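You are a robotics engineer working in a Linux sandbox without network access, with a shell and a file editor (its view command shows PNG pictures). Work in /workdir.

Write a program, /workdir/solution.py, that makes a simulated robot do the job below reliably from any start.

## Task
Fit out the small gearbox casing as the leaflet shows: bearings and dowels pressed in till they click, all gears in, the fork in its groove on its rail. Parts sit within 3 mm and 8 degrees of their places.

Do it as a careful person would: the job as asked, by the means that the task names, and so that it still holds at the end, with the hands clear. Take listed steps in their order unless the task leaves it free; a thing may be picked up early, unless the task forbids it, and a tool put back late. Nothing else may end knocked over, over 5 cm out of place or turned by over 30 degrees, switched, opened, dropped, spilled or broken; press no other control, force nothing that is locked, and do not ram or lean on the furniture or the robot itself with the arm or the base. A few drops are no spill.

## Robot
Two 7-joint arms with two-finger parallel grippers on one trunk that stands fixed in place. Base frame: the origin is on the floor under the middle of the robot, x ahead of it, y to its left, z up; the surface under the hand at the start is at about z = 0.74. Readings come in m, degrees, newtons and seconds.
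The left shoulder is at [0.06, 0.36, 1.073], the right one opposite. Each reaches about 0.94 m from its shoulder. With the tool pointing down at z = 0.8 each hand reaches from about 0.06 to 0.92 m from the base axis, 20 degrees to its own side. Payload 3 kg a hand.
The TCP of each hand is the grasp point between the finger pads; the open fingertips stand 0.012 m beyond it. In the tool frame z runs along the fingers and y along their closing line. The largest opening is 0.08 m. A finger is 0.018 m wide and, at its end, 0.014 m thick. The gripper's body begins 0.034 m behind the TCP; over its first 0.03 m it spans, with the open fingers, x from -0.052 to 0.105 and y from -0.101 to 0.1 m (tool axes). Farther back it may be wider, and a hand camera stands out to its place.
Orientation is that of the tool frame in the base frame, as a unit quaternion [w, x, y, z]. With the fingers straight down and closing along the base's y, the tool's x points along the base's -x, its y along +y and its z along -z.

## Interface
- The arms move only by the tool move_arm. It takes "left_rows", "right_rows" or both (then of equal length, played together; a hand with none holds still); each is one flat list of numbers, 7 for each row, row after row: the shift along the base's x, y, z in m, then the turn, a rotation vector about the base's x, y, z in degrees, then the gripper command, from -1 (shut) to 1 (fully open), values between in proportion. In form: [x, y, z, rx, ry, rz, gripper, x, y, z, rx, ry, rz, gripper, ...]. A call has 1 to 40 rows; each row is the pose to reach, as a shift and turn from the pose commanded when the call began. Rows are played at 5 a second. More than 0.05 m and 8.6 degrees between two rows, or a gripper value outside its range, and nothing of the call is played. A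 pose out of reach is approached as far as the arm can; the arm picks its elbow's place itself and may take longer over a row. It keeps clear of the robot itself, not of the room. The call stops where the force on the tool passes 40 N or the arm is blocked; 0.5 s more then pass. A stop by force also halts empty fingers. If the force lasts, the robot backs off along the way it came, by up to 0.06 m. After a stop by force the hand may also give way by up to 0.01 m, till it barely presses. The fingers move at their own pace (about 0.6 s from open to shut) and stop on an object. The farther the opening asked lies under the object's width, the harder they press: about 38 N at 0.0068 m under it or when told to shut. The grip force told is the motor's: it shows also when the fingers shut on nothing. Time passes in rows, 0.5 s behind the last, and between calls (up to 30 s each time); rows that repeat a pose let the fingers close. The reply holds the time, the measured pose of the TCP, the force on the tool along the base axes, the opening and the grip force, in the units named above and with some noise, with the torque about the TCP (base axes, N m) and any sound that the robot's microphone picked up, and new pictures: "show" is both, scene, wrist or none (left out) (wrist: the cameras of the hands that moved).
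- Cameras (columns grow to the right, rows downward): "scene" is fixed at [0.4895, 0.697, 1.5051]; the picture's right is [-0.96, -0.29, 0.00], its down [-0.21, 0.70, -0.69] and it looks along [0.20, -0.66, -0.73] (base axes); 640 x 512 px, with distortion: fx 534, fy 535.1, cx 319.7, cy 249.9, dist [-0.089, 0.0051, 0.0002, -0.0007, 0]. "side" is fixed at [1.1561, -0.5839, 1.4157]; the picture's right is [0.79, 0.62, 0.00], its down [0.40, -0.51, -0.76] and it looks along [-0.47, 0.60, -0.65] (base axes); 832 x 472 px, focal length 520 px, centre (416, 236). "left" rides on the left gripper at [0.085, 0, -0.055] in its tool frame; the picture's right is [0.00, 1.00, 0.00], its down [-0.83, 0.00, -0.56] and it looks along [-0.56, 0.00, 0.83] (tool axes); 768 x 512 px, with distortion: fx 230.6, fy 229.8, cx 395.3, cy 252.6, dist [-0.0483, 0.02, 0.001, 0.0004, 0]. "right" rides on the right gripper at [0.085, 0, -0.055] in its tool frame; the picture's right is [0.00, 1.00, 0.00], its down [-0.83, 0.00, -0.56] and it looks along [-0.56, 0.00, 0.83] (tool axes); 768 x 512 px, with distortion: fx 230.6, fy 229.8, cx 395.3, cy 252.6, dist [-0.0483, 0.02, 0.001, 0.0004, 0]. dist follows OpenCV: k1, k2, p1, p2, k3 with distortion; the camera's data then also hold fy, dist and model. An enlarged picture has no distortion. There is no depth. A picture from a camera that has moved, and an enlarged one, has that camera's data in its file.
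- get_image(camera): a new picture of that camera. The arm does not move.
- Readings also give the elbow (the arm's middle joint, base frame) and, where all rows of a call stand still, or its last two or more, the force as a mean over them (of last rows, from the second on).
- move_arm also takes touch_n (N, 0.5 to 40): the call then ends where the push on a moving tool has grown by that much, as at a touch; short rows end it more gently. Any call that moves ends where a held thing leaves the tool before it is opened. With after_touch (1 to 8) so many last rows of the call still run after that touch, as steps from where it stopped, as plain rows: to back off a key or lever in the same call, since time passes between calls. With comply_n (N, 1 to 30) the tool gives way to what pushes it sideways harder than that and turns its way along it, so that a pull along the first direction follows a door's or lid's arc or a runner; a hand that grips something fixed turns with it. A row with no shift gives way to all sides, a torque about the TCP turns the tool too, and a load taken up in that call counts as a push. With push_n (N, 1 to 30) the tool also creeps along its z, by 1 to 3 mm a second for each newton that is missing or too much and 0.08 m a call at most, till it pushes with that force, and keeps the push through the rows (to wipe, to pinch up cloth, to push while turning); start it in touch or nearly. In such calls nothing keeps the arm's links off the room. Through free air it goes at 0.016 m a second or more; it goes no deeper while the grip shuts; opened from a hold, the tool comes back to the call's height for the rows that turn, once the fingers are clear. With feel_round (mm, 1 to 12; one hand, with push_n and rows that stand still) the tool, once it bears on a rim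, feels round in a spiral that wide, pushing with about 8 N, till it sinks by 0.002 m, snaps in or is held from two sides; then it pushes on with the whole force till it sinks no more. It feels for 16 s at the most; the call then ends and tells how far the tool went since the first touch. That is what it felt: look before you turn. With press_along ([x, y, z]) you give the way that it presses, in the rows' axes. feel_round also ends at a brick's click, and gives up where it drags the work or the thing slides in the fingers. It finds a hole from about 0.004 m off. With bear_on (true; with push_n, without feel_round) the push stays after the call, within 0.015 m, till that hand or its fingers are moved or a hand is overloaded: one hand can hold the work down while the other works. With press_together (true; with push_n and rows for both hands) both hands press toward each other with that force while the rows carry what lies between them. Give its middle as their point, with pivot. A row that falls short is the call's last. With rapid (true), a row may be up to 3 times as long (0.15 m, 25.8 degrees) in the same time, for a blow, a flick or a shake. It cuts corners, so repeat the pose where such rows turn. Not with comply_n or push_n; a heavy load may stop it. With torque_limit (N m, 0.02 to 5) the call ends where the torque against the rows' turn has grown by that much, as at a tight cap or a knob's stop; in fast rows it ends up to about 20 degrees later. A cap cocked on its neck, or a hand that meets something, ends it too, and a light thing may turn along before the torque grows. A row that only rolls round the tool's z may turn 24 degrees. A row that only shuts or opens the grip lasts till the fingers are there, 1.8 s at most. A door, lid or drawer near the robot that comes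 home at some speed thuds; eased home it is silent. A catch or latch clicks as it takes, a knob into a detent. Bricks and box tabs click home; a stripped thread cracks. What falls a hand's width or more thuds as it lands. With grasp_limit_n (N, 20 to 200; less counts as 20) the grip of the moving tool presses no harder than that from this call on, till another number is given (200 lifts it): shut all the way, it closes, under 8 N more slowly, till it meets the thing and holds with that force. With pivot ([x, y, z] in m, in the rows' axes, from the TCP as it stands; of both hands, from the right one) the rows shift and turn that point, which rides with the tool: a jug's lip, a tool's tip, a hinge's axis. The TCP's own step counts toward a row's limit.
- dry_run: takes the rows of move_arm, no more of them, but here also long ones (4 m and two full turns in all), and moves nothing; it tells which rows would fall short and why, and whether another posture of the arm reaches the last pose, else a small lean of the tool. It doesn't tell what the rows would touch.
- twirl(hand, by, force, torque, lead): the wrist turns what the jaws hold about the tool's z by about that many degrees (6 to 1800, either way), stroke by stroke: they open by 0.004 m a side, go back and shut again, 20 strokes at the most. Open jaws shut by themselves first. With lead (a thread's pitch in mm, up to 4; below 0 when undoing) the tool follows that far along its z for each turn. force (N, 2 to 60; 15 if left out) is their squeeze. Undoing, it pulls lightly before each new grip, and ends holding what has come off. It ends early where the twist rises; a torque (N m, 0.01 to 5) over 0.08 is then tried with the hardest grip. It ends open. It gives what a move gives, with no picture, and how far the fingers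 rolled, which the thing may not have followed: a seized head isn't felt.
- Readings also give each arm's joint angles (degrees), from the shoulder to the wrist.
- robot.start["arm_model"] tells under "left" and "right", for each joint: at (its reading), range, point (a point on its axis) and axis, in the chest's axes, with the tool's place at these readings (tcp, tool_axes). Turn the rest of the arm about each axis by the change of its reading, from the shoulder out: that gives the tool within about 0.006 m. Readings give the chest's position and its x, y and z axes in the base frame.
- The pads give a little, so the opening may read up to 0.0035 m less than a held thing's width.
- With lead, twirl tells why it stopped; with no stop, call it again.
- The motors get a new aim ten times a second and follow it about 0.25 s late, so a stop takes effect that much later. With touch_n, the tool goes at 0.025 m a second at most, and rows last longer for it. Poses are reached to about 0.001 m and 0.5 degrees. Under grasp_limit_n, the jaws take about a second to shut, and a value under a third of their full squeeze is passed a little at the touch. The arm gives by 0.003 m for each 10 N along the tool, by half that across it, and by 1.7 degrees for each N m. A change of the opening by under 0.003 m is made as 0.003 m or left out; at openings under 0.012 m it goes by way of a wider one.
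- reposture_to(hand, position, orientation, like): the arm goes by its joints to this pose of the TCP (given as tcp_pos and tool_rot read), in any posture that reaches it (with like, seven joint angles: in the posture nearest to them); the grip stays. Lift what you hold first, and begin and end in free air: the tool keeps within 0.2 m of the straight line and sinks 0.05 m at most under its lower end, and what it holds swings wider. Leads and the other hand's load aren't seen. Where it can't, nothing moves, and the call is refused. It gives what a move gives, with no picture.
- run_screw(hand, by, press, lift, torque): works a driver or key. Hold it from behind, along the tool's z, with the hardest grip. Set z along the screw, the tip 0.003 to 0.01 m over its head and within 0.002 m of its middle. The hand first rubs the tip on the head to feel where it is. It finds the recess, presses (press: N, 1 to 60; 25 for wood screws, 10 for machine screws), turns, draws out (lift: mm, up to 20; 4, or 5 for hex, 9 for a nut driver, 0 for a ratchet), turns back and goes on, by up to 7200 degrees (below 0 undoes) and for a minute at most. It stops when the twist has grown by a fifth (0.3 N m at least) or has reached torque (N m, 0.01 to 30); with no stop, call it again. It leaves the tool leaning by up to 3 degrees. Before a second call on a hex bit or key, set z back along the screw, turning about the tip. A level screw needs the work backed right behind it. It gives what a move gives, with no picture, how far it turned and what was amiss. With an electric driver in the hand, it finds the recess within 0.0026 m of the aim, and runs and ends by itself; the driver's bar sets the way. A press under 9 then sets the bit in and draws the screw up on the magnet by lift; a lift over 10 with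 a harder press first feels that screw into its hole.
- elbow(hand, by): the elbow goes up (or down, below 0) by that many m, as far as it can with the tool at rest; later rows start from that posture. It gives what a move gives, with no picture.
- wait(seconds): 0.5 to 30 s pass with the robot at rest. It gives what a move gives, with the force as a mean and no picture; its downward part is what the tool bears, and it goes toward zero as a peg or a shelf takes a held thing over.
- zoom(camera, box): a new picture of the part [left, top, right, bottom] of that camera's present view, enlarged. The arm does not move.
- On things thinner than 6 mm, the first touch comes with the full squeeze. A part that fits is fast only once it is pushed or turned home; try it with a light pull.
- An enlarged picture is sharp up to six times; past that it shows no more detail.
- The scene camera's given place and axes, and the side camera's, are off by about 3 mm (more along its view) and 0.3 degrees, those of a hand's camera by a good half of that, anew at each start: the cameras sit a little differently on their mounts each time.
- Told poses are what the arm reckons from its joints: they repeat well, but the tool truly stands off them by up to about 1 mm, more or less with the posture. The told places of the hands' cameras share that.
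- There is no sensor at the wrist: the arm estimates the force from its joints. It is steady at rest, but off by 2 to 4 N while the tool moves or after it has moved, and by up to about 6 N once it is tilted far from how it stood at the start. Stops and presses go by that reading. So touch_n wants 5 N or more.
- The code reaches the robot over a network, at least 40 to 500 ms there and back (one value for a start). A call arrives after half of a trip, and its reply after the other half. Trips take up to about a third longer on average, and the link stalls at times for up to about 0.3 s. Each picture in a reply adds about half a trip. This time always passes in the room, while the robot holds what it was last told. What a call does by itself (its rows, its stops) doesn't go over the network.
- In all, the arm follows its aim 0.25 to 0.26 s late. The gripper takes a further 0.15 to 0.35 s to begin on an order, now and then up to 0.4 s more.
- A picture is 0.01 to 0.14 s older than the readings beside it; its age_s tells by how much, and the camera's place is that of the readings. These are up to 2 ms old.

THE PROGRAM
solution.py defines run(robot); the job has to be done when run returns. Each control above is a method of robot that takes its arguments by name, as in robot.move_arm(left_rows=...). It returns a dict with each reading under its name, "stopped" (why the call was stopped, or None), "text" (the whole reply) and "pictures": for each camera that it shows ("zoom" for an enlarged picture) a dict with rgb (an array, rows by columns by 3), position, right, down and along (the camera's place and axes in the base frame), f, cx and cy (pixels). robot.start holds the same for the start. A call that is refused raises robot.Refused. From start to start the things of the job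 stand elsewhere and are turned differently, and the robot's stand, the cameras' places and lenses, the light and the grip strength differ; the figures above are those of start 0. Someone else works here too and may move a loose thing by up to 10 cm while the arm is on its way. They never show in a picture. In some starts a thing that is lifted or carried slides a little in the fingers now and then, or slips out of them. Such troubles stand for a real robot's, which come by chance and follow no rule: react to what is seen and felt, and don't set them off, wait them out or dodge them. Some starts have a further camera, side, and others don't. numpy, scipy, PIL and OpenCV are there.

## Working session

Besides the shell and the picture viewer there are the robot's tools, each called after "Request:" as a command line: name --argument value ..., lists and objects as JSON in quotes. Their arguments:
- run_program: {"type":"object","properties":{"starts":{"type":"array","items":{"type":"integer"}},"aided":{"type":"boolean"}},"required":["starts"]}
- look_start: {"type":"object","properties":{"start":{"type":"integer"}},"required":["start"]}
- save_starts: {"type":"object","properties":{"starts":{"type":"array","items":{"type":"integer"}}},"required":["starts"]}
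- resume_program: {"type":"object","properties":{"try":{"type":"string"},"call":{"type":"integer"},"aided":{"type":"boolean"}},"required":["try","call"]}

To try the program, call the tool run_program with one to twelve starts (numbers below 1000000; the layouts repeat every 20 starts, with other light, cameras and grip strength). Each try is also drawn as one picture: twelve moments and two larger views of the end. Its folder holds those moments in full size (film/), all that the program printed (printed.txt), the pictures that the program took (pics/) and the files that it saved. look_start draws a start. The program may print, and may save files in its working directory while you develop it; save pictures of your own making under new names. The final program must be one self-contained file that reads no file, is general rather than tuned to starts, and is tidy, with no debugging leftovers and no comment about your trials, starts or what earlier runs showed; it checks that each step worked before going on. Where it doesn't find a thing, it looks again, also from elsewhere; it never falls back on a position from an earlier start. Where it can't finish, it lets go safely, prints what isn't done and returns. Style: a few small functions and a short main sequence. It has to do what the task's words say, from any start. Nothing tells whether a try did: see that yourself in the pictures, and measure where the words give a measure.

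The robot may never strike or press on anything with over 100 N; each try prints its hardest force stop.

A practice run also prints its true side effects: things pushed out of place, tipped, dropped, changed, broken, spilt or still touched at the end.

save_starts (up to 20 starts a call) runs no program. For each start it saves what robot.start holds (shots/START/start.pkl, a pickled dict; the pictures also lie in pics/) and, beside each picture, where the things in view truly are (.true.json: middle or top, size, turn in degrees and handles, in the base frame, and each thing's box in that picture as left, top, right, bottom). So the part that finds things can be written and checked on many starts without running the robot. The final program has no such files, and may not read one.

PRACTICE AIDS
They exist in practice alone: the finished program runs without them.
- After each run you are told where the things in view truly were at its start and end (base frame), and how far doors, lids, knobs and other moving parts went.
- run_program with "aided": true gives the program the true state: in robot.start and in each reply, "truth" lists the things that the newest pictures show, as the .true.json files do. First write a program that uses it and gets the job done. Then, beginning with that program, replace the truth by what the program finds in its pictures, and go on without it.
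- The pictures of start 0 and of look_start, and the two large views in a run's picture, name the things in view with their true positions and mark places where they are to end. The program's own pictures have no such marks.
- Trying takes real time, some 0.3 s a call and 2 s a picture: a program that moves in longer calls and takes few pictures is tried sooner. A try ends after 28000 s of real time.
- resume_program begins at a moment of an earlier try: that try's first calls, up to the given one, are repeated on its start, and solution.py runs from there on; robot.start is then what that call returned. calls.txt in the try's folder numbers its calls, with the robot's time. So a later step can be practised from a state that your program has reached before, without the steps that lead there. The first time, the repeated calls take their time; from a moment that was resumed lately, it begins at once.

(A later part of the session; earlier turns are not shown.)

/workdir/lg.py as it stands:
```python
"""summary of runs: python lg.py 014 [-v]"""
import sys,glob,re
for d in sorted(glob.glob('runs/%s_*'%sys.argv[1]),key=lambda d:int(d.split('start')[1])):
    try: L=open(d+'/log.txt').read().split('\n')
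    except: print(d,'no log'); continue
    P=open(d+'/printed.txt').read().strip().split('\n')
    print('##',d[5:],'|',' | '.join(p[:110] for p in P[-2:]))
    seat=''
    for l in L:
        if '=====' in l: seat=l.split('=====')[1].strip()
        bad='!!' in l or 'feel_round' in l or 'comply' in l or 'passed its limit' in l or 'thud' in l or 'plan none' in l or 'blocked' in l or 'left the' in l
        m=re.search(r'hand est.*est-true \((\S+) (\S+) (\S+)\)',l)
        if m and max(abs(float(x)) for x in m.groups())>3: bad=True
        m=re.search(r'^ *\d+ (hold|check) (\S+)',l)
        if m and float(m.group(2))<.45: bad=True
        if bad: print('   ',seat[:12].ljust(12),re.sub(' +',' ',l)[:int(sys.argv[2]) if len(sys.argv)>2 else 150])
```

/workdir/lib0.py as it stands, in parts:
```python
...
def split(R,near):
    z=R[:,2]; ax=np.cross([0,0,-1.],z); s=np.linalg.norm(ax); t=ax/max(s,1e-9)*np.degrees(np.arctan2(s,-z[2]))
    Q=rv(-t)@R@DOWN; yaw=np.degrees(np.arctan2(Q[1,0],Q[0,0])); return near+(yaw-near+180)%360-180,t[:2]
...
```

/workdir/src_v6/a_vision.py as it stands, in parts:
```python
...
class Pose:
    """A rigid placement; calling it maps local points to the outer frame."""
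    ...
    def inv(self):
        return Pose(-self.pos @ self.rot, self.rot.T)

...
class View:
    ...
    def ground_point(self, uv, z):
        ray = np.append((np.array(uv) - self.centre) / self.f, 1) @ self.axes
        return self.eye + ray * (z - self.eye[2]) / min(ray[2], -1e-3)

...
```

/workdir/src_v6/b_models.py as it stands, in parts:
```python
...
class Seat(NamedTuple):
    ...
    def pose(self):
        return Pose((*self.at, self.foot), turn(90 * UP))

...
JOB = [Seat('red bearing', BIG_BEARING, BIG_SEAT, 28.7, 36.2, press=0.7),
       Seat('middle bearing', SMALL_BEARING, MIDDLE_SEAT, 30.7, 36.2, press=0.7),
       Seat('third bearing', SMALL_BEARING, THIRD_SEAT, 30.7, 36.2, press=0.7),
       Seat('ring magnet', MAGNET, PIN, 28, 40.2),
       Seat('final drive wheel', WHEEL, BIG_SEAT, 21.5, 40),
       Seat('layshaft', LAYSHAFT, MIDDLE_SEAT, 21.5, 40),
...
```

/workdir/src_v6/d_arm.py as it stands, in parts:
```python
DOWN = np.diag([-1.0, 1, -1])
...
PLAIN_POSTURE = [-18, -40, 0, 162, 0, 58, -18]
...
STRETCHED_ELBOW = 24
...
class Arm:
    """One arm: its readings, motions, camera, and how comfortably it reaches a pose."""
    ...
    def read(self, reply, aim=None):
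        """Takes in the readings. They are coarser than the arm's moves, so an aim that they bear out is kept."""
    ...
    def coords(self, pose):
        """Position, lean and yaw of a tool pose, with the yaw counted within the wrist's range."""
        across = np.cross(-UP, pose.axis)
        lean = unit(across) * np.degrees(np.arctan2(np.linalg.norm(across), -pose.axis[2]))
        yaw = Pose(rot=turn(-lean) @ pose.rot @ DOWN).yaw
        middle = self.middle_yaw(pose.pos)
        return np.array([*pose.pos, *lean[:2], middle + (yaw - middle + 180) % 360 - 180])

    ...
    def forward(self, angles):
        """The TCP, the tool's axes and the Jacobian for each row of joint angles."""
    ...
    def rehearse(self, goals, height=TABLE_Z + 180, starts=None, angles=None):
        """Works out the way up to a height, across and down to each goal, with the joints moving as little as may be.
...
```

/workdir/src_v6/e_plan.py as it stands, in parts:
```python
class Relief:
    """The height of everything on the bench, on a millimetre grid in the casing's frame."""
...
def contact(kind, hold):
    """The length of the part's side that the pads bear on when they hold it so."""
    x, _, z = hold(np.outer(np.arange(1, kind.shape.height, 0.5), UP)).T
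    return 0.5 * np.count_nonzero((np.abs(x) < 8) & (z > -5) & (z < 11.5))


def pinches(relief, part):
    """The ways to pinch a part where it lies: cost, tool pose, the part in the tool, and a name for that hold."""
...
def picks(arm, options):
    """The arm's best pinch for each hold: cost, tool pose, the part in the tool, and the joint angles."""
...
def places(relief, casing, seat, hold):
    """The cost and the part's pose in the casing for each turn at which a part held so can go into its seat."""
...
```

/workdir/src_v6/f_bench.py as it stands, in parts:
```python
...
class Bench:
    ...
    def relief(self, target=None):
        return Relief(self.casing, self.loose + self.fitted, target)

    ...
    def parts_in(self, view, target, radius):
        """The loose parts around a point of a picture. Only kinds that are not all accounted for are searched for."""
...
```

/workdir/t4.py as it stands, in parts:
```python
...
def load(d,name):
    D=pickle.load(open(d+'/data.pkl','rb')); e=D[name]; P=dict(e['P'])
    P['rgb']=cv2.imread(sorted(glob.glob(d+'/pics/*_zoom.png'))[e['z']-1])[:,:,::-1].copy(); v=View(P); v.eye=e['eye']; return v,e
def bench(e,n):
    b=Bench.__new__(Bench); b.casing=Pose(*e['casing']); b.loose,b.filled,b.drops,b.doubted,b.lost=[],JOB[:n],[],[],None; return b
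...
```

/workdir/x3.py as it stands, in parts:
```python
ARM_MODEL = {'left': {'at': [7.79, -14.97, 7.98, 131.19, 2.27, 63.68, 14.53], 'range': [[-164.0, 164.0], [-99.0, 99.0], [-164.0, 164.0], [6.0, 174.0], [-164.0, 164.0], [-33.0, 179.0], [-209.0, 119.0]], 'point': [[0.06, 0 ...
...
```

Request:
run_program --starts '[120,121,122,123,126,127,130,131,133,135,138,139]' --aided true

```text
start 120: the program ran to its end; ended at 524 s after 339 calls; force stops 0; side effects: none; picture: runs/026_start120/film.png
truly, at the start (base frame, m): ring magnet middle [0.613, -0.002, 0.757], turned -132.0 degrees; final drive wheel middle [0.685, 0.373, 0.772], turned 78.0 degrees; two-gear layshaft middle [0.74, 0.175, 0.791], turned -90.0 degrees; reverse gear middle [0.775, -0.17, 0.758], turned -90.0 degrees; grooved drive shaft middle [0.75, 0.265, 0.804], turned -90.0 degrees; bronze selector fork middle [0.717, -0.356, 0.751], turned 147.0 degrees; selector rail middle [0.63, 0.165, 0.797], turned -90.0 degrees; red-sealed bearing middle [0.599, -0.138, 0.758], turned -170.0 degrees; small sealed bearing middle [0.597, -0.081, 0.757], turned 162.0 degrees; small sealed bearing middle [0.655, -0.19, 0.757], turned -90.0 degrees; locating dowel middle [0.777, -0.377, 0.745], turned -57.0 degrees; locating dowel middle [0.63, -0.348, 0.745], turned -17.0 degrees; casing parts board middle [0.69, 0.0, 0.756], turned -90.0 degrees; small gearbox casing middle [0.723, 0.001, 0.785], turned -90.0 degrees
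truly, at the end (base frame, m): ring magnet middle [0.683, -0.017, 0.773], turned -132.0 degrees; final drive wheel middle [0.725, 0.057, 0.797], turned 63.0 degrees; two-gear layshaft middle [0.725, 0.005, 0.799], turned -90.0 degrees; reverse gear middle [0.76, -0.041, 0.807], turned 15.0 degrees; grooved drive shaft middle [0.725, -0.041, 0.812], turned -90.0 degrees; bronze selector fork middle [0.725, -0.063, 0.826], turned -91.0 degrees; selector rail middle [0.725, -0.083, 0.817], turned -45.0 degrees; red-sealed bearing middle [0.725, 0.057, 0.774], turned 130.0 degrees; small sealed bearing middle [0.725, 0.005, 0.775], turned 103.0 degrees; small sealed bearing middle [0.725, -0.041, 0.775], turned -45.0 degrees; locating dowel middle [0.787, 0.091, 0.797], turned -150.0 degrees; locating dowel middle [0.669, -0.099, 0.797], turned -168.0 degrees
All parts are fitted.
fitted 12 clock 523.6 cpu 44 calls 337

start 121: the program ran to its end; ended at 927 s after 504 calls; force stops 0; side effects: none; picture: runs/026_start121/film.png
truly, at the start (base frame, m): ring magnet middle [0.442, -0.107, 0.757], turned 155.0 degrees; final drive wheel middle [0.518, 0.425, 0.772], turned 104.0 degrees; two-gear layshaft middle [0.433, 0.143, 0.789], turned -58.0 degrees; reverse gear middle [0.645, -0.129, 0.758], turned 72.0 degrees; grooved drive shaft middle [0.613, 0.389, 0.79], turned -135.0 degrees; bronze selector fork middle [0.576, -0.193, 0.763], turned -115.0 degrees; selector rail middle [0.48, 0.215, 0.797], turned -90.0 degrees; red-sealed bearing middle [0.56, -0.12, 0.758], turned -90.0 degrees; small sealed bearing middle [0.457, 0.053, 0.757], turned 140.0 degrees; small sealed bearing middle [0.455, -0.156, 0.757], turned 75.0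 degrees; locating dowel middle [0.524, -0.188, 0.757], turned 60.0 degrees; locating dowel middle [0.601, -0.29, 0.745], turned 61.0 degrees; casing parts board middle [0.54, 0.05, 0.756], turned -90.0 degrees; small gearbox casing middle [0.573, 0.051, 0.785], turned -90.0 degrees; gearbox leaflet middle [0.877, -0.015, 0.873], turned -84.0 degrees
truly, at the end (base frame, m): ring magnet middle [0.532, 0.034, 0.773], turned 155.0 degrees; final drive wheel middle [0.575, 0.107, 0.797], turned 102.0 degrees; two-gear layshaft middle [0.575, 0.055, 0.799], turned -57.0 degrees; reverse gear middle [0.609, 0.009, 0.807], turned 177.0 degrees; grooved drive shaft middle [0.575, 0.01, 0.812], turned -136.0 degrees; bronze selector fork middle [0.575, -0.013, 0.826], turned -90.0 degrees; selector rail middle [0.575, -0.033, 0.817], turned -45.0 degrees; red-sealed bearing middle [0.575, 0.107, 0.774], turned -90.0 degrees; small sealed bearing middle [0.575, 0.009, 0.775], turned 35.0 degrees; small sealed bearing middle [0.575, 0.055, 0.775], turned 29.0 degrees; locating dowel middle [0.637, 0.141, 0.797], turned -22.0 degrees; locating dowel middle [0.585, -0.243, 0.757], turned 61.0 degrees
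near dowel: there is no room to take the dowel
near dowel: there is no room to take the dowel
near dowel: there is no room to take the dowel
near dowel: there is no room to take the dowel
near dowel: there is no room to take the dowel
near dowel: there is no room to take the dowel
near dowel: the dowel is no longer where it was seen
near dowel: the dowel is no longer where it was seen
near dowel: the fingers missed the dowel
near dowel: the dowel is no longer where it was seen
Not done: near dowel
fitted 11 clock 926.8 cpu 104 calls 501

start 122: the program ran to its end; ended at 585 s after 348 calls; force stops 0; side effects: none; picture: runs/026_start122/film.png
truly, at the start (base frame, m): ring magnet middle [0.6, -0.232, 0.757], turned 139.0 degrees; final drive wheel middle [0.565, 0.303, 0.775], turned -90.0 degrees; two-gear layshaft middle [0.699, 0.131, 0.789], turned 120.0 degrees; reverse gear middle [0.651, -0.228, 0.758], turned -153.0 degrees; grooved drive shaft middle [0.663, 0.284, 0.79], turned 118.0 degrees; bronze selector fork middle [0.626, -0.388, 0.754], turned -92.0 degrees; selector rail middle [0.53, 0.115, 0.797], turned -90.0 degrees; red-sealed bearing middle [0.501, -0.05, 0.758], turned -1.0 degrees; small sealed bearing middle [0.489, -0.26, 0.757], turned -176.0 degrees; small sealed bearing middle [0.481, 0.063, 0.757], turned -51.0 degrees; locating dowel middle [0.537, -0.42, 0.745], turned -107.0 degrees; locating dowel middle [0.673, -0.337, 0.757], turned 20.0 degrees; casing parts board middle [0.59, -0.05, 0.756], turned -90.0 degrees; small gearbox casing middle [0.623, -0.049, 0.785], turned -90.0 degrees; gearbox leaflet middle [0.91, -0.08, 0.873], turned -95.0 degrees
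truly, at the end (base frame, m): ring magnet middle [0.582, -0.067, 0.773], turned 124.0 degrees; final drive wheel middle [0.625, 0.007, 0.797], turned -90.0 degrees; two-gear layshaft middle [0.625, -0.045, 0.799], turned 120.0 degrees; reverse gear middle [0.659, -0.091, 0.807], turned -33.0 degrees; grooved drive shaft middle [0.625, -0.091, 0.812], turned 117.0 degrees; bronze selector fork middle [0.625, -0.113, 0.826], turned -90.0 degrees; selector rail middle [0.625, -0.133, 0.817], turned -45.0 degrees; red-sealed bearing middle [0.625, 0.007, 0.774], turned -106.0 degrees; small sealed bearing middle [0.625, -0.091, 0.775], turned -176.0 degrees; small sealed bearing middle [0.625, -0.045, 0.775], turned -21.0 degrees; locating dowel middle [0.688, 0.041, 0.797], turned 23.0 degrees; locating dowel middle [0.57, -0.149, 0.797], turned -168.0 degrees
All parts are fitted.
fitted 12 clock 584.7 cpu 65 calls 346

start 123: the program ran to its end; ended at 550 s after 340 calls; force stops 0; side effects: none; picture: runs/026_start123/film.png
truly, at the start (base frame, m): ring magnet middle [0.566, 0.124, 0.757], turned -66.0 degrees; final drive wheel middle [0.585, 0.305, 0.789], turned -90.0 degrees; two-gear layshaft middle [0.69, 0.225, 0.791], turned -90.0 degrees; reverse gear middle [0.722, -0.138, 0.758], turned 2.0 degrees; grooved drive shaft middle [0.645, 0.404, 0.79], turned 117.0 degrees; bronze selector fork middle [0.741, -0.243, 0.762], turned 170.0 degrees; selector rail middle [0.58, 0.215, 0.797], turned -90.0 degrees; red-sealed bearing middle [0.552, 0.023, 0.758], turned 176.0 degrees; small sealed bearing middle [0.549, -0.08, 0.757], turned -138.0 degrees; small sealed bearing middle [0.657, -0.119, 0.757], turned -52.0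 degrees; locating dowel middle [0.627, -0.354, 0.745], turned 128.0 degrees; locating dowel middle [0.568, -0.298, 0.745], turned -69.0 degrees; casing parts board middle [0.64, 0.05, 0.756], turned -90.0 degrees; small gearbox casing middle [0.673, 0.051, 0.785], turned -90.0 degrees
truly, at the end (base frame, m): ring magnet middle [0.632, 0.033, 0.773], turned -82.0 degrees; final drive wheel middle [0.675, 0.107, 0.797], turned -90.0 degrees; two-gear layshaft middle [0.675, 0.055, 0.799], turned -90.0 degrees; reverse gear middle [0.71, 0.009, 0.807], turned 107.0 degrees; grooved drive shaft middle [0.675, 0.009, 0.812], turned 116.0 degrees; bronze selector fork middle [0.675, -0.013, 0.826], turned -90.0 degrees; selector rail middle [0.675, -0.033, 0.817], turned -135.0 degrees; red-sealed bearing middle [0.675, 0.107, 0.774], turned 70.0 degrees; small sealed bearing middle [0.675, 0.055, 0.775], turned 162.0 degrees; small sealed bearing middle [0.675, 0.009, 0.775], turned -36.0 degrees; locating dowel middle [0.737, 0.141, 0.797], turned 23.0 degrees; locating dowel middle [0.619, -0.049, 0.797], turned -161.0 degrees
All parts are fitted.
fitted 12 clock 550.3 cpu 55 calls 337

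start 126: the program ran to its end; ended at 743 s after 391 calls; force stops 1, the hardest at 40 N; side effects: none; picture: runs/026_start126/film.png
truly, at the start (base frame, m): ring magnet middle [0.495, -0.071, 0.757], turned -115.0 degrees; final drive wheel middle [0.501, 0.414, 0.772], turned 34.0 degrees; two-gear layshaft middle [0.481, 0.042, 0.789], turned -170.0 degrees; reverse gear middle [0.668, -0.107, 0.758], turned -147.0 degrees; grooved drive shaft middle [0.628, 0.404, 0.79], turned 91.0 degrees; bronze selector fork middle [0.582, -0.287, 0.751], turned 11.0 degrees; selector rail middle [0.53, 0.215, 0.797], turned -90.0 degrees; red-sealed bearing middle [0.61, -0.12, 0.758], turned -90.0 degrees; small sealed bearing middle [0.5, -0.14, 0.757], turned -90.0 degrees; small sealed bearing middle [0.555, -0.14, 0.757], turned -90.0 degrees; locating dowel middle [0.697, -0.337, 0.745], turned -13.0 degrees; locating dowel middle [0.649, -0.219, 0.757], turned -68.0 degrees; casing parts board middle [0.59, 0.05, 0.756], turned -90.0 degrees; small gearbox casing middle [0.623, 0.051, 0.785], turned -90.0 degrees; gearbox leaflet middle [0.909, 0.07, 0.873], turned -89.0 degrees
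truly, at the end (base frame, m): ring magnet middle [0.583, 0.033, 0.773], turned -86.0 degrees; final drive wheel middle [0.625, 0.108, 0.797], turned 35.0 degrees; two-gear layshaft middle [0.625, 0.056, 0.799], turned -170.0 degrees; reverse gear middle [0.659, 0.01, 0.807], turned -42.0 degrees; grooved drive shaft middle [0.625, 0.01, 0.812], turned 90.0 degrees; bronze selector fork middle [0.625, -0.012, 0.826], turned -89.0 degrees; selector rail middle [0.626, -0.032, 0.817], turned -135.0 degrees; red-sealed bearing middle [0.625, 0.107, 0.774], turned -45.0 degrees; small sealed bearing middle [0.625, 0.009, 0.775], turned -62.0 degrees; small sealed bearing middle [0.625, 0.055, 0.775], turned -45.0 degrees; locating dowel middle [0.57, -0.049, 0.797], turned 87.0 degrees; locating dowel middle [0.687, 0.142, 0.797], turned -136.0 degrees
middle bearing: the small bearing is no longer where it was seen
All parts are fitted.
fitted 12 clock 742.9 cpu 77 calls 389

start 127: the program ran to its end; ended at 559 s after 343 calls; force stops 0; side effects: none; picture: runs/026_start127/film.png
truly, at the start (base frame, m): ring magnet middle [0.56, -0.198, 0.757], turned 141.0 degrees; final drive wheel middle [0.585, 0.155, 0.789], turned -90.0 degrees; two-gear layshaft middle [0.69, 0.075, 0.791], turned -90.0 degrees; reverse gear middle [0.733, -0.287, 0.758], turned 78.0 degrees; grooved drive shaft middle [0.64, 0.233, 0.79], turned 141.0 degrees; bronze selector fork middle [0.682, -0.379, 0.763], turned 35.0 degrees; selector rail middle [0.58, 0.065, 0.797], turned -90.0 degrees; red-sealed bearing middle [0.549, -0.099, 0.758], turned 76.0 degrees; small sealed bearing middle [0.55, -0.29, 0.757], turned -90.0 degrees; small sealed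 bearing middle [0.661, -0.277, 0.757], turned -35.0 degrees; locating dowel middle [0.63, -0.346, 0.757], turned -177.0 degrees; locating dowel middle [0.638, -0.447, 0.745], turned -118.0 degrees; casing parts board middle [0.64, -0.1, 0.756], turned -90.0 degrees; small gearbox casing middle [0.673, -0.099, 0.785], turned -90.0 degrees; gearbox leaflet middle [0.942, -0.193, 0.873], turned -106.0 degrees
truly, at the end (base frame, m): ring magnet middle [0.632, -0.117, 0.773], turned 141.0 degrees; final drive wheel middle [0.675, -0.043, 0.797], turned -90.0 degrees; two-gear layshaft middle [0.675, -0.095, 0.799], turned -90.0 degrees; reverse gear middle [0.709, -0.141, 0.807], turned 2.0 degrees; grooved drive shaft middle [0.675, -0.141, 0.812], turned 141.0 degrees; bronze selector fork middle [0.675, -0.163, 0.826], turned -90.0 degrees; selector rail middle [0.675, -0.183, 0.817], turned -89.0 degrees; red-sealed bearing middle [0.675, -0.043, 0.774], turned 150.0 degrees; small sealed bearing middle [0.675, -0.095, 0.775], turned -30.0 degrees; small sealed bearing middle [0.675, -0.141, 0.775], turned -20.0 degrees; locating dowel middle [0.619, -0.199, 0.797], turned 19.0 degrees; locating dowel middle [0.737, -0.009, 0.797], turned -96.0 degrees
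All parts are fitted.
fitted 12 clock 558.6 cpu 65 calls 341

start 130: the program ran to its end; ended at 650 s after 328 calls; force stops 0; side effects: none; picture: runs/026_start130/film.png
truly, at the start (base frame, m): ring magnet middle [0.446, -0.134, 0.757], turned 95.0 degrees; final drive wheel middle [0.502, 0.249, 0.772], turned -45.0 degrees; two-gear layshaft middle [0.59, 0.075, 0.791], turned -90.0 degrees; reverse gear middle [0.451, -0.202, 0.758], turned -36.0 degrees; grooved drive shaft middle [0.6, 0.165, 0.804], turned -90.0 degrees; bronze selector fork middle [0.601, -0.459, 0.751], turned 78.0 degrees; selector rail middle [0.48, 0.065, 0.797], turned -90.0 degrees; red-sealed bearing middle [0.573, -0.291, 0.758], turned -163.0 degrees; small sealed bearing middle [0.45, -0.29, 0.757], turned -90.0 degrees; small sealed bearing middle [0.501, -0.264, 0.757], turned 101.0 degrees; locating dowel middle [0.455, -0.463, 0.745], turned -177.0 degrees; locating dowel middle [0.544, -0.396, 0.757], turned -10.0 degrees; casing parts board middle [0.54, -0.1, 0.756], turned -90.0 degrees; small gearbox casing middle [0.573, -0.099, 0.785], turned -90.0 degrees; gearbox leaflet middle [0.875, -0.228, 0.873], turned -105.0 degrees
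truly, at the end (base frame, m): ring magnet middle [0.533, -0.117, 0.773], turned 95.0 degrees; final drive wheel middle [0.575, -0.043, 0.797], turned -46.0 degrees; two-gear layshaft middle [0.575, -0.095, 0.799], turned -89.0 degrees; reverse gear middle [0.61, -0.141, 0.807], turned 69.0 degrees; grooved drive shaft middle [0.575, -0.141, 0.812], turned -90.0 degrees; bronze selector fork middle [0.576, -0.163, 0.826], turned -90.0 degrees; selector rail middle [0.576, -0.183, 0.817], turned -45.0 degrees; red-sealed bearing middle [0.575, -0.043, 0.774], turned -58.0 degrees; small sealed bearing middle [0.575, -0.095, 0.775], turned -30.0 degrees; small sealed bearing middle [0.575, -0.141, 0.775], turned 57.0 degrees; locating dowel middle [0.52, -0.199, 0.797], turned -172.0 degrees; locating dowel middle [0.638, -0.009, 0.797], turned 22.0 degrees
All parts are fitted.
fitted 12 clock 649.3 cpu 78 calls 326

start 131: the program ran to its end; ended at 1418 s after 677 calls; force stops 0; side effects: none; picture: runs/026_start131/film.png
truly, at the start (base frame, m): ring magnet middle [0.542, 0.057, 0.757], turned 115.0 degrees; final drive wheel middle [0.519, 0.45, 0.773], turned -151.0 degrees; two-gear layshaft middle [0.69, 0.275, 0.791], turned -90.0 degrees; reverse gear middle [0.53, 0.172, 0.758], turned -26.0 degrees; grooved drive shaft middle [0.672, 0.446, 0.79], turned -12.0 degrees; bronze selector fork middle [0.68, -0.198, 0.763], turned -2.0 degrees; selector rail middle [0.58, 0.265, 0.797], turned -90.0 degrees; red-sealed bearing middle [0.665, -0.108, 0.758], turned 47.0 degrees; small sealed bearing middle [0.547, -0.071, 0.757], turned -150.0 degrees; small sealed bearing middle [0.734, -0.069, 0.757], turned 139.0 degrees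; locating dowel middle [0.577, -0.133, 0.757], turned 37.0 degrees; locating dowel middle [0.723, -0.248, 0.745], turned -5.0 degrees; casing parts board middle [0.64, 0.1, 0.756], turned -90.0 degrees; small gearbox casing middle [0.673, 0.101, 0.785], turned -90.0 degrees
truly, at the end (base frame, m): ring magnet middle [0.632, 0.083, 0.773], turned 114.0 degrees; final drive wheel middle [0.675, 0.158, 0.797], turned 168.0 degrees; two-gear layshaft middle [0.675, 0.105, 0.799], turned 78.0 degrees; reverse gear middle [0.709, 0.059, 0.807], turned -11.0 degrees; grooved drive shaft middle [0.675, 0.06, 0.812], turned -13.0 degrees; bronze selector fork middle [0.676, 0.037, 0.826], turned -89.0 degrees; selector rail middle [0.676, 0.018, 0.817], turned -135.0 degrees; red-sealed bearing middle [0.675, 0.157, 0.774], turned 122.0 degrees; small sealed bearing middle [0.675, 0.105, 0.775], turned -91.0 degrees; small sealed bearing middle [0.675, 0.059, 0.775], turned -177.0 degrees; locating dowel middle [0.575, -0.104, 0.757], turned 87.0 degrees; locating dowel middle [0.737, 0.191, 0.797], turned 172.0 degrees
ring magnet: the ring magnet is no longer where it was seen
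layshaft: the hand was stopped on its way
layshaft: the layshaft did not go in
near dowel: there is no room to take the dowel
near dowel: there is no room to take the dowel
near dowel: there is no room to take the dowel
near dowel: there is no room to take the dowel
near dowel: there is no room to take the dowel
near dowel: the dowel is no longer where it was seen
near dowel: the fingers missed the dowel
near dowel: the fingers missed the dowel
near dowel: the dowel is no longer where it was seen
near dowel: the fingers missed the dowel
Not done: near dowel
fitted 11 clock 1418.1 cpu 206 calls 673

start 133: the program ran to its end; ended at 653 s after 330 calls; force stops 0; side effects: none; picture: runs/026_start133/film.png
truly, at the start (base frame, m): ring magnet middle [0.552, -0.054, 0.757], turned -93.0 degrees; final drive wheel middle [0.585, 0.255, 0.789], turned -90.0 degrees; two-gear layshaft middle [0.539, 0.061, 0.789], turned 60.0 degrees; reverse gear middle [0.548, -0.122, 0.758], turned 143.0 degrees; grooved drive shaft middle [0.59, 0.344, 0.79], turned 136.0 degrees; bronze selector fork middle [0.721, -0.336, 0.754], turned -14.0 degrees; selector rail middle [0.58, 0.165, 0.797], turned -90.0 degrees; red-sealed bearing middle [0.734, -0.191, 0.758], turned -11.0 degrees; small sealed bearing middle [0.55, -0.19, 0.757], turned -90.0 degrees; small sealed bearing middle [0.605, -0.19, 0.757], turned -90.0 degrees; locating dowel middle [0.549, -0.316, 0.757], turned -8.0 degrees; locating dowel middle [0.593, -0.348, 0.745], turned -27.0 degrees; casing parts board middle [0.64, 0.0, 0.756], turned -90.0 degrees; small gearbox casing middle [0.673, 0.001, 0.785], turned -90.0 degrees; gearbox leaflet middle [0.932, -0.142, 0.873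], turned -92.0 degrees
truly, at the end (base frame, m): ring magnet middle [0.633, -0.016, 0.773], turned -63.0 degrees; final drive wheel middle [0.675, 0.058, 0.797], turned -90.0 degrees; two-gear layshaft middle [0.675, 0.005, 0.799], turned 59.0 degrees; reverse gear middle [0.71, -0.041, 0.807], turned -112.0 degrees; grooved drive shaft middle [0.676, -0.04, 0.812], turned 136.0 degrees; bronze selector fork middle [0.676, -0.062, 0.826], turned -91.0 degrees; selector rail middle [0.675, -0.082, 0.817], turned -45.0 degrees; red-sealed bearing middle [0.675, 0.057, 0.774], turned 63.0 degrees; small sealed bearing middle [0.675, -0.041, 0.775], turned -135.0 degrees; small sealed bearing middle [0.675, 0.005, 0.775], turned -29.0 degrees; locating dowel middle [0.737, 0.092, 0.797], turned -166.0 degrees; locating dowel middle [0.62, -0.098, 0.797], turned -167.0 degrees
All parts are fitted.
fitted 12 clock 653.1 cpu 77 calls 328

start 135: the program ran to its end; ended at 621 s after 384 calls; force stops 0; side effects: none; picture: runs/026_start135/film.png
truly, at the start (base frame, m): ring magnet middle [0.531, -0.087, 0.757], turned -136.0 degrees; final drive wheel middle [0.529, 0.311, 0.772], turned -16.0 degrees; two-gear layshaft middle [0.69, 0.125, 0.791], turned -90.0 degrees; reverse gear middle [0.725, -0.22, 0.758], turned -90.0 degrees; grooved drive shaft middle [0.732, 0.491, 0.757], turned -34.0 degrees; bronze selector fork middle [0.71, -0.38, 0.758], turned 144.0 degrees; selector rail middle [0.58, 0.115, 0.797], turned -90.0 degrees; red-sealed bearing middle [0.66, -0.22, 0.758], turned -90.0 degrees; small sealed bearing middle [0.536, -0.172, 0.757], turned -54.0 degrees; small sealed bearing middle [0.533, 0.007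, 0.757], turned 67.0 degrees; locating dowel middle [0.558, -0.281, 0.757], turned -130.0 degrees; locating dowel middle [0.591, -0.369, 0.757], turned 50.0 degrees; casing parts board middle [0.64, -0.05, 0.756], turned -90.0 degrees; small gearbox casing middle [0.673, -0.049, 0.785], turned -90.0 degrees
truly, at the end (base frame, m): ring magnet middle [0.633, -0.067, 0.773], turned -135.0 degrees; final drive wheel middle [0.675, 0.008, 0.797], turned -27.0 degrees; two-gear layshaft middle [0.675, -0.045, 0.799], turned -90.0 degrees; reverse gear middle [0.709, -0.091, 0.807], turned -60.0 degrees; grooved drive shaft middle [0.675, -0.091, 0.812], turned -94.0 degrees; bronze selector fork middle [0.675, -0.113, 0.826], turned -90.0 degrees; selector rail middle [0.675, -0.133, 0.817], turned -135.0 degrees; red-sealed bearing middle [0.675, 0.007, 0.774], turned -45.0 degrees; small sealed bearing middle [0.675, -0.091, 0.775], turned -99.0 degrees; small sealed bearing middle [0.675, -0.045, 0.775], turned 7.0 degrees; locating dowel middle [0.619, -0.149, 0.798], turned -10.0 degrees; locating dowel middle [0.737, 0.041, 0.797], turned -156.0 degrees
All parts are fitted.
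fitted 12 clock 621.0 cpu 65 calls 381

start 138: the program ran to its end; ended at 526 s after 347 calls; force stops 1, the hardest at 40 N; side effects: none; picture: runs/026_start138/film.png
truly, at the start (base frame, m): ring magnet middle [0.54, -0.053, 0.757], turned 84.0 degrees; final drive wheel middle [0.707, 0.426, 0.772], turned -9.0 degrees; two-gear layshaft middle [0.69, 0.245, 0.791], turned -90.0 degrees; reverse gear middle [0.535, 0.105, 0.758], turned -155.0 degrees; grooved drive shaft middle [0.7, 0.335, 0.804], turned -90.0 degrees; bronze selector fork middle [0.635, -0.299, 0.751], turned 4.0 degrees; selector rail middle [0.58, 0.235, 0.797], turned -90.0 degrees; red-sealed bearing middle [0.706, -0.108, 0.758], turned -146.0 degrees; small sealed bearing middle [0.55, -0.12, 0.757], turned -90.0 degrees; small sealed bearing middle [0.605, -0.12, 0.757], turned -90.0 degrees; locating dowel middle [0.688, -0.161, 0.757], turned 128.0 degrees; locating dowel middle [0.738, -0.278, 0.745], turned 95.0 degrees; casing parts board middle [0.64, 0.07, 0.756], turned -90.0 degrees; small gearbox casing middle [0.673, 0.071, 0.785], turned -90.0 degrees
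truly, at the end (base frame, m): ring magnet middle [0.633, 0.053, 0.773], turned 84.0 degrees; final drive wheel middle [0.675, 0.127, 0.797], turned -11.0 degrees; two-gear layshaft middle [0.675, 0.075, 0.799], turned -90.0 degrees; reverse gear middle [0.709, 0.029, 0.807], turned 130.0 degrees; grooved drive shaft middle [0.675, 0.029, 0.812], turned -92.0 degrees; bronze selector fork middle [0.675, 0.007, 0.826], turned -89.0 degrees; selector rail middle [0.675, -0.013, 0.817], turned -135.0 degrees; red-sealed bearing middle [0.675, 0.127, 0.774], turned -26.0 degrees; small sealed bearing middle [0.675, 0.029, 0.775], turned -61.0 degrees; small sealed bearing middle [0.675, 0.075, 0.775], turned -104.0 degrees; locating dowel middle [0.619, -0.029, 0.797], turned -76.0 degrees; locating dowel middle [0.738, 0.161, 0.797], turned 37.0 degrees
middle bearing: the small bearing is no longer where it was seen
All parts are fitted.
fitted 12 clock 526.3 cpu 56 calls 344

start 139: the program ran to its end; ended at 554 s after 358 calls; force stops 1, the hardest at 40 N; side effects: none; picture: runs/026_start139/film.png
truly, at the start (base frame, m): ring magnet middle [0.412, -0.097, 0.757], turned 46.0 degrees; final drive wheel middle [0.379, 0.263, 0.787], turned 59.0 degrees; two-gear layshaft middle [0.54, 0.125, 0.791], turned -90.0 degrees; reverse gear middle [0.575, -0.22, 0.758], turned -90.0 degrees; grooved drive shaft middle [0.496, 0.285, 0.79], turned -58.0 degrees; bronze selector fork middle [0.456, -0.403, 0.751], turned 35.0 degrees; selector rail middle [0.43, 0.115, 0.797], turned -90.0 degrees; red-sealed bearing middle [0.507, -0.235, 0.758], turned -19.0 degrees; small sealed bearing middle [0.393, -0.192, 0.757], turned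 -17.0 degrees; small sealed bearing middle [0.443, -0.248, 0.757], turned 52.0 degrees; locating dowel middle [0.602, -0.309, 0.757], turned 63.0 degrees; locating dowel middle [0.51, -0.33, 0.757], turned -111.0 degrees; casing parts board middle [0.49, -0.05, 0.756], turned -90.0 degrees; small gearbox casing middle [0.523, -0.049, 0.785], turned -90.0 degrees; gearbox leaflet middle [0.828, -0.108, 0.873], turned -100.0 degrees
truly, at the end (base frame, m): ring magnet middle [0.482, -0.067, 0.773], turned 46.0 degrees; final drive wheel middle [0.525, 0.007, 0.797], turned 59.0 degrees; two-gear layshaft middle [0.525, -0.044, 0.799], turned -89.0 degrees; reverse gear middle [0.559, -0.091, 0.807], turned 15.0 degrees; grooved drive shaft middle [0.525, -0.09, 0.812], turned -56.0 degrees; bronze selector fork middle [0.525, -0.113, 0.826], turned -90.0 degrees; selector rail middle [0.525, -0.133, 0.817], turned -135.0 degrees; red-sealed bearing middle [0.525, 0.007, 0.774], turned 131.0 degrees; small sealed bearing middle [0.525, -0.045, 0.775], turned -16.0 degrees; small sealed bearing middle [0.525, -0.091, 0.775], turned 7.0 degrees; locating dowel middle [0.587, 0.041, 0.797], turned -161.0 degrees; locating dowel middle [0.469, -0.148, 0.797], turned 98.0 degrees
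All parts are fitted.
fitted 12 clock 553.7 cpu 71 calls 356
```

```bash
cd /workdir && python lg.py 026 170 | grep -v "^## .*fitted 12.*XX" | cut -c1-210 | head -70; awk '/===== far dowel/{f++} f>=1' runs/026_start121/log.txt | grep -v "   mv\|refit\| est " | sed 's/  */ /g' | cut -c1-170 | head -70
```

```text
## 026_start120 | All parts are fitted. | fitted 12 clock 523.6 cpu 44 calls 337
## 026_start121 | Not done: near dowel | fitted 11 clock 926.8 cpu 104 calls 501
    far dowel     438 plan none
    far dowel     469 plan none
    near dowel    558 plan none
    near dowel    558 !! there is no room to take the dowel
    near dowel    564 plan none
    near dowel    564 !! there is no room to take the dowel
    near dowel    570 plan none
    near dowel    570 !! there is no room to take the dowel
    near dowel    592 plan none
    near dowel    592 !! there is no room to take the dowel
    near dowel    604 plan none
    near dowel    604 !! there is no room to take the dowel
    near dowel    621 plan none
    near dowel    621 !! there is no room to take the dowel
    near dowel    672 plan none
    near dowel    674 !! the dowel is no longer where it was seen
    near dowel    850 plan none
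    near dowel    853 !! the dowel is no longer where it was seen
    near dowel    879 plan none
    near dowel    891 !! the fingers missed the dowel
    near dowel    918 plan none
    near dowel    921 !! the dowel is no longer where it was seen
## 026_start122 | All parts are fitted. | fitted 12 clock 584.7 cpu 65 calls 346
## 026_start123 | All parts are fitted. | fitted 12 clock 550.3 cpu 55 calls 337
## 026_start126 | All parts are fitted. | fitted 12 clock 742.9 cpu 77 calls 389
    middle beari  170 !! the small bearing is no longer where it was seen
    third bearin  265 mv r 10 push_n,press_along at (627.1 10.3 793.7) err (1.20 0.10 -0.50) 0.00 F (-0.30 0.30 0.00) w 0.30 g 0.00 q [36,44,-3,96,3,40,61] heard: snap | stopped in row 3 
    far dowel     633 check 0.40 (0.06 0.83 -2.24) 1.28
## 026_start127 | All parts are fitted. | fitted 12 clock 558.6 cpu 65 calls 341
## 026_start130 | All parts are fitted. | fitted 12 clock 649.3 cpu 78 calls 326
## 026_start131 | Not done: near dowel | fitted 11 clock 1418.1 cpu 206 calls 673
    ring magnet   240 !! the ring magnet is no longer where it was seen
    layshaft      322 mv l 14 at (677.7 138.1 920.4) err (3.14 32.3 25.2) 0.00 F (1.20 0.40 0.70) w 0.00 g 30.10 q [50,33,-34,101,23,53,6] stopped in row 10 (left hand): the held thing le
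    layshaft      322 !! again: the hand was stopped on its way
    layshaft      322 !! the hand was stopped on its way
    layshaft      358 plan none
    layshaft      421 hand est (698.0 375.4 856.8) tilt 19.10 low 46.38 est-true (1.04 -6.6 1.78) true tilt 29.00
    layshaft      425 hand est (699.5 366.1 855.7) tilt 0.11 low 45.03 est-true (1.50 -4.94 3.67) true tilt 9.00
    layshaft      428 hand est (700.1 366.1 820.1) tilt 0.10 low 9.49 est-true (1.13 -4.86 4.13) true tilt 9.00
    layshaft      453 mv l 5 push_n,feel_round,press_along at (704.6 354.0 847.9) err (1.00 -1.00 -2.80) 0.00 F (1.50 -1.80 4.70) w 13.30 g 41.50 q [32,54,-26,82,-28,78,-50] the left tool
    layshaft      453 !! again: the layshaft did not go in
    layshaft      456 hand est (699.9 365.5 855.9) tilt 0.16 low 45.28 est-true (2.90 -6.5 0.93) true tilt 11.00
    layshaft      460 hand est (699.7 366.1 820.4) tilt 0.13 low 9.79 est-true (2.67 -5.9 0.43) true tilt 11.00
    layshaft      484 mv l 5 push_n,feel_round,press_along at (704.4 353.9 845.6) err (1.30 -0.50 -2.30) 0.00 F (0.90 -1.90 5.00) w 13.30 g 40.90 q [31,54,-24,81,-29,79,-49] the left tool
    layshaft      484 !! again: the layshaft did not go in
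    layshaft      488 hand est (700.4 365.3 855.2) tilt 0.18 low 44.54 est-true (2.42 -7.7 -1.81) true tilt 14.00
    layshaft      492 hand est (700.1 365.5 820.5) tilt 0.28 low 9.86 est-true (3.06 -7.5 -1.48) true tilt 14.00
    layshaft      518 mv l 5 push_n,feel_round,press_along at (700.1 357.4 844.1) err (-2.80 1.20 -0.90) 1.60 F (2.50 -4.00 7.9) w 13.30 g 41.00 q [30,54,-23,82,-30,79,-48] the left tool 
    layshaft      518 !! again: the layshaft did not go in
    layshaft      518 !! the layshaft did not go in
    layshaft      552 mv l 5 push_n,feel_round,press_along at (558.2 23.2 800.1) err (-1.20 1.00 -2.30) 0.00 F (0.60 1.00 4.70) w 13.30 g 40.50 q [21,34,11,117,18,28,-95] the left tool we
    far dowel     769 plan none
    far dowel     797 plan none
    near dowel    878 plan none
    near dowel    878 !! there is no room to take the dowel
    near dowel    883 plan none
    near dowel    883 !! there is no room to take the dowel
    near dowel    889 plan none
    near dowel    889 !! there is no room to take the dowel
    near dowel    914 plan none
    near dowel    914 !! there is no room to take the dowel
    near dowel    961 plan none
    near dowel    961 !! there is no room to take the dowel
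    near dowel    1028 plan none
    near dowel    1030 !! the dowel is no longer where it was seen
    near dowel    1098 plan none
    near dowel    1108 !! the fingers missed the dowel
    near dowel    1186 plan none
 435 ===== far dowel
 438 seen dowel 1.25 (26.0 -345.1 4.43) t90; dowel 1.23 (-50.8 -242.7 15.4) t91
 438 pic d078_seen call 261
 438 plan none
 440 close dowel 1.07 (-0.48 0.13 1.98) 89.83
 440 pic d079_close call 263
 440 pull clear by 22.00
 460 ===== far dowel
 469 seen dowel 1.12 (25.5 -345.8 5.5) t97
 469 pic d080_seen call 277
 469 plan none
 471 close wide 0.57
 471 close dowel 0.87 (-0.03 -0.12 -0.50) 89.95
 471 pic d081_close call 279
 471 pull clear by 22.00
 489 ===== far dowel
 500 seen dowel 1.24 (9.8 -298.2 16.6) t89; dowel 1.16 (-29.9 -219.8 16.6) t92
 500 pic d082_seen call 292
 500 plan 5.4 l pick(y-241 t18) place(y75 t70) -> far dowel contact 10.0
 509 close dowel 0.99 (0.04 -0.19 0.65) 90.23
 509 pic d083_close call 295
 509 plan 6.0 l pick(y-240 t20) place(y75 t70) -> far dowel contact 10.0
 528 hold 1.36 shift (0.69 0.02 -0.36) rot (-0.01 0.41 0.01) w 8.30
 528 pic d084_hand call 303
 528 pic d085_casing call 304
 532 hold 1.37 shift (0.07 0.00 0.11) rot (-0.01 0.06 0.00) w 8.30
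 532 pic d086_hand call 307
 532 pic d087_casing call 308
 538 depth (0.10 0.60 2.34)
 542 check 1.13 (0.26 -0.24 1.88) 1.27
 542 pic d088_check call 314
 549 press 0.34 True
 551 ===== near dowel
 558 seen dowel 1.24 (10.0 -298.7 16.3) t92
 558 pic d089_seen call 322
 558 plan none
 558 !! there is no room to take the dowel
 560 ===== near dowel
 561 seen dowel 0.95 (9.8 -298.9 17.2) t100
 561 pic d090_seen call 325
 564 seen dowel 1.07 (9.3 -298.9 17.7) t100
 564 pic d091_seen call 328
 564 plan none
 564 !! there is no room to take the dowel
 567 ===== near dowel
 568 seen dowel 0.84 (9.5 -298.9 18.2) t101
 568 pic d092_seen call 331
 570 seen dowel 0.89 (9.3 -299.1 18.4) t100
 570 pic d093_seen call 333
 570 plan none
 570 !! there is no room to take the dowel
 572 ===== near dowel
 574 seen dowel 0.72 (9.1 -298.9 18.9) t101
 574 pic d094_seen call 337
 578 seen dowel 0.89 (9.5 -299.6 17.9) t93
 578 pic d095_seen call 339
 583 untwisted right (-17.6 -39.7 -0.90 162.5 -0.60 57.2 -18.2)
 592 seen dowel 0.89 (9.3 -299.0 18.2) t99
 592 pic d096_seen call 343
 592 plan none
 592 !! there is no room to take the dowel
 594 ===== near dowel
 595 seen 
 595 pic d097_seen call 346
 600 seen dowel 0.81 (9.0 -299.4 17.6) t92
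 600 pic d098_seen call 348
 604 seen dowel 0.85 (9.7 -298.9 16.7) t92
 604 pic d099_seen call 350
 604 plan none
 604 !! there is no room to take the dowel
```

```bash
cd /workdir && export OMP_NUM_THREADS=1 OPENBLAS_NUM_THREADS=1 && cat > t10.py <<'E'
from t4 import *
exec(open('x3.py').read().split('\n')[0])
def fake_arm(side,angles=None):
    a=Arm.__new__(Arm); a.side=side; a.sign=1 if side=='left' else -1; m=ARM_MODEL[side]; chest=Pose((0,0,1072.9))
    a.joints=list(zip(np.array(m['axis']),chest(1000*np.array(m['point'])))); a.zero,a.limits=np.array(m['at']),np.array(m['range']).T; a.limits[0,3]=STRETCHED_ELBOW
    a.home=chest*Pose(1000*np.array(m['tcp']),np.transpose(m['tool_axes'])); a.shoulder=a.joints[0][1]; a.rest=Pose(a.shoulder+(300,100*a.sign,-50),DOWN); a.shunned=[]
    a.angles=np.array(PLAIN_POSTURE if angles is None else angles,float); p,r,_=a.forward(a.angles[None]); a.pose=Pose(p[0],r[0]); return a
def why(b,part,seat,arms):
    ways=list(pinches(b.relief(part),part)); relief=Relief(b.casing,[o for o in b.loose if o is not part]+b.fitted)
    print('pinches',len(ways),'min',min(w[0] for w in ways) if ways else None)
    for a in arms:
        for cost,pick,hold,angles in picks(a,ways):
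            pl=list(places(relief,b.casing,seat,hold))
            if not pl: print(a.side,'pick %.1f'%cost,a.coords(pick).round(),'contact',contact(part.kind,hold),'no places'); continue
            goals=[b.casing*h*hold.inv() for _,h in pl]; st,an=a.rehearse(goals,starts=[pick]*len(goals),angles=angles)
            o=np.argsort(st+[c for c,_ in pl])[:2]
            print(a.side,'pick %.1f'%cost,a.coords(pick).round()[3:],'contact',contact(part.kind,hold),len(pl),[('%.1f+%.1f'%(pl[i][0],st[i]),a.coords(goals[i])[3:].round().tolist(),an[i].round().astype(int).tolist()) for i in o])
if __name__=='__main__':
    d='runs/026_start121'; v,e=load(d,'d089_seen'); b=bench(e,11); b.loose=b.parts_in(v,v.ground_point((384,256),760),140); p=b.loose[0]
    print(p.pose.pos,p.pose.heading,p.pose.tilt)
    why(b,p,JOB[11],[fake_arm('left'),fake_arm('right')])
E
python t10.py; grep -h "plan .*dowel" runs/0[12]*_start{1,21,41,61,81,101}/log.txt 2>/dev/null | cut -c1-120
```

```text
[ 594.75226858 -248.30892127  757.14299087] 150.37185788024289 91.51286169432655
pinches 28 min 0.4250718410612616
left pick 1.6 [ 579. -239.  766.   -3.   -6. -210.] contact 12.5 no places
left pick 1.7 [ 579. -239.  766.   -6.  -10. -210.] contact 13.5 no places
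left pick 2.0 [ 579. -239.  767.   -8.  -14. -210.] contact 10.0 no places
left pick 2.3 [ 579. -239.  767.  -11.  -19. -210.] contact 8.0 no places
left pick 2.5 [ 579. -239.  768.  -13.  -23. -210.] contact 7.5 no places
left pick 3.0 [ 579. -239.  768.  -16.  -27. -210.] contact 7.0 no places
left pick 3.8 [ 579. -239.  768.  -18.  -32. -210.] contact 6.0 no places
left pick 2.4 [ 579. -239.  768.  -13.  -23.  -30.] contact 7.5 no places
left pick 1.8 [-11. -19. -30.] contact 8.0 8 [('1.5+0.0', [18.0, -68.0, -165.0], [46, 40, 11, 116, -102, 70, -27]), ('1.5+0.0', [0.0, -70.0, -180.0], [46, 36, 8, 123, -120, 62, -22])]
left pick 1.5 [ -8. -14. -30.] contact 10.0 9 [('1.7+0.0', [0.0, -75.0, -180.0], [48, 38, 7, 123, -121, 67, -20]), ('1.7+0.0', [53.0, -53.0, -135.0], [50, 53, 13, 93, -77, 93, -32])]
left pick 1.2 [ -6. -10. -30.] contact 13.5 8 [('1.9+0.0', [21.0, -77.0, -165.0], [51, 44, 9, 115, -105, 79, -23]), ('1.9+0.0', [0.0, -80.0, -180.0], [50, 40, 6, 123, -122, 73, -18])]
left pick 1.1 [ -3.  -6. -30.] contact 12.5 8 [('2.2+0.0', [22.0, -82.0, -165.0], [53, 46, 8, 113, -106, 84, -22]), ('2.2+0.0', [0.0, -85.0, -180.0], [52, 42, 5, 122, -123, 79, -16])]
right pick 0.8 [ 592. -247.  765.    2.    3.  -30.] contact 12.0 no places
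right pick 0.9 [ 592. -247.  766.    4.    7.  -30.] contact 12.5 no places
right pick 1.1 [ 592. -247.  767.    7.   12.  -30.] contact 12.0 no places
right pick 1.4 [ 592. -247.  767.    9.   16.  -30.] contact 9.0 no places
right pick 1.7 [ 592. -247.  767.   12.   20.  -30.] contact 8.0 no places
right pick 1.9 [ 592. -247.  768.   14.   25.  -30.] contact 7.5 no places
right pick 2.2 [ 592. -247.  768.   17.   29.  -30.] contact 7.0 no places
right pick 1.7 [  9.  16. 150.] contact 9.0 11 [('1.5+0.0', [0.0, -70.0, 180.0], [73, 33, -26, 134, -125, 49, -5]), ('1.5+0.0', [-18.0, -68.0, 165.0], [54, 32, -4, 130, -107, 61, -18])]
right pick 1.4 [  7.  12. 150.] contact 12.0 9 [('1.7+0.0', [0.0, -75.0, 180.0], [71, 34, -23, 134, -125, 57, -4]), ('2.0+0.0', [-19.0, -72.0, 165.0], [55, 34, -4, 129, -108, 67, -15])]
right pick 1.2 [  4.   7. 150.] contact 12.5 8 [('1.9+0.0', [0.0, -80.0, 180.0], [68, 36, -18, 134, -125, 65, -3]), ('1.9+0.7', [77.0, 21.0, -75.0], [11, 42, 2, 116, 83, 80, 22])]
right pick 0.8 [ -3.  -6. -30.] contact 12.5 8 [('2.2+0.1', [0.0, -85.0, 180.0], [24, 39, 23, 137, -138, 90, -15]), ('2.2+0.7', [82.0, 22.0, -75.0], [-27, 57, 41, 116, 60, 60, 28])]
right pick 2.5 [ 592. -247.  768.   19.   33.  -30.] contact 6.5 no places
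right pick 5.1 [ 19.  33. 150.] contact 3.0 8 [('1.4+0.0', [0.0, -50.0, 180.0], [58, 27, -20, 130, -121, 28, -20]), ('1.5+0.6', [48.0, 13.0, -75.0], [25, 31, -3, 123, 76, 53, 34])]
right pick 4.1 [ 592. -247.  768.   17.   29.  150.] contact 7.0 no places
right pick 3.8 [ 592. -247.  768.   14.   25.  150.] contact 7.5 no places
right pick 1.9 [ 12.  20. 150.] contact 8.0 7 [('1.4+0.0', [-17.0, -63.0, 165.0], [52, 30, -5, 130, -106, 56, -20]), ('1.4+4.5', [65.0, 0.0, -90.0], [17, 32, 3, 127, 98, 59, 23])]
  561 plan 1.1 l pick(y15 t11) place(y15 t10) -> far dowel contact 10.5
  565 plan 1.0 l pick(y-120 t0) place(y-120 t0) -> far dowel contact 6.5
  606 plan 0.8 l pick(y0 t4) place(y15 t0) -> far dowel contact 11.0
  609 plan 0.6 l pick(y-0 t0) place(y15 t0) -> far dowel contact 11.5
  696 plan 0.8 l pick(y-0 t0) place(y15 t0) -> far dowel contact 14.5
  700 plan 0.8 l pick(y15 t0) place(y-0 t0) -> far dowel contact 14.5
  722 plan 0.7 l pick(y5 t4) place(y-15 t0) -> far dowel contact 10.5
  725 plan 0.6 l pick(y0 t0) place(y-15 t0) -> far dowel contact 9.0
  762 plan 3.3 r pick(y-30 t7) place(y180 t85) -> near dowel contact 12.5
  765 plan 3.0 r pick(y-29 t15) place(y180 t75) -> near dowel contact 14.0
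  561 plan 0.8 l pick(y-120 t2) place(y-120 t0) -> far dowel contact 10.5
  567 plan 0.6 l pick(y-120 t0) place(y-120 t0) -> far dowel contact 7.5
  606 plan 3.1 r pick(y149 t7) place(y180 t80) -> near dowel contact 11.0
  613 plan 2.7 r pick(y150 t15) place(y180 t75) -> near dowel contact 11.0
```

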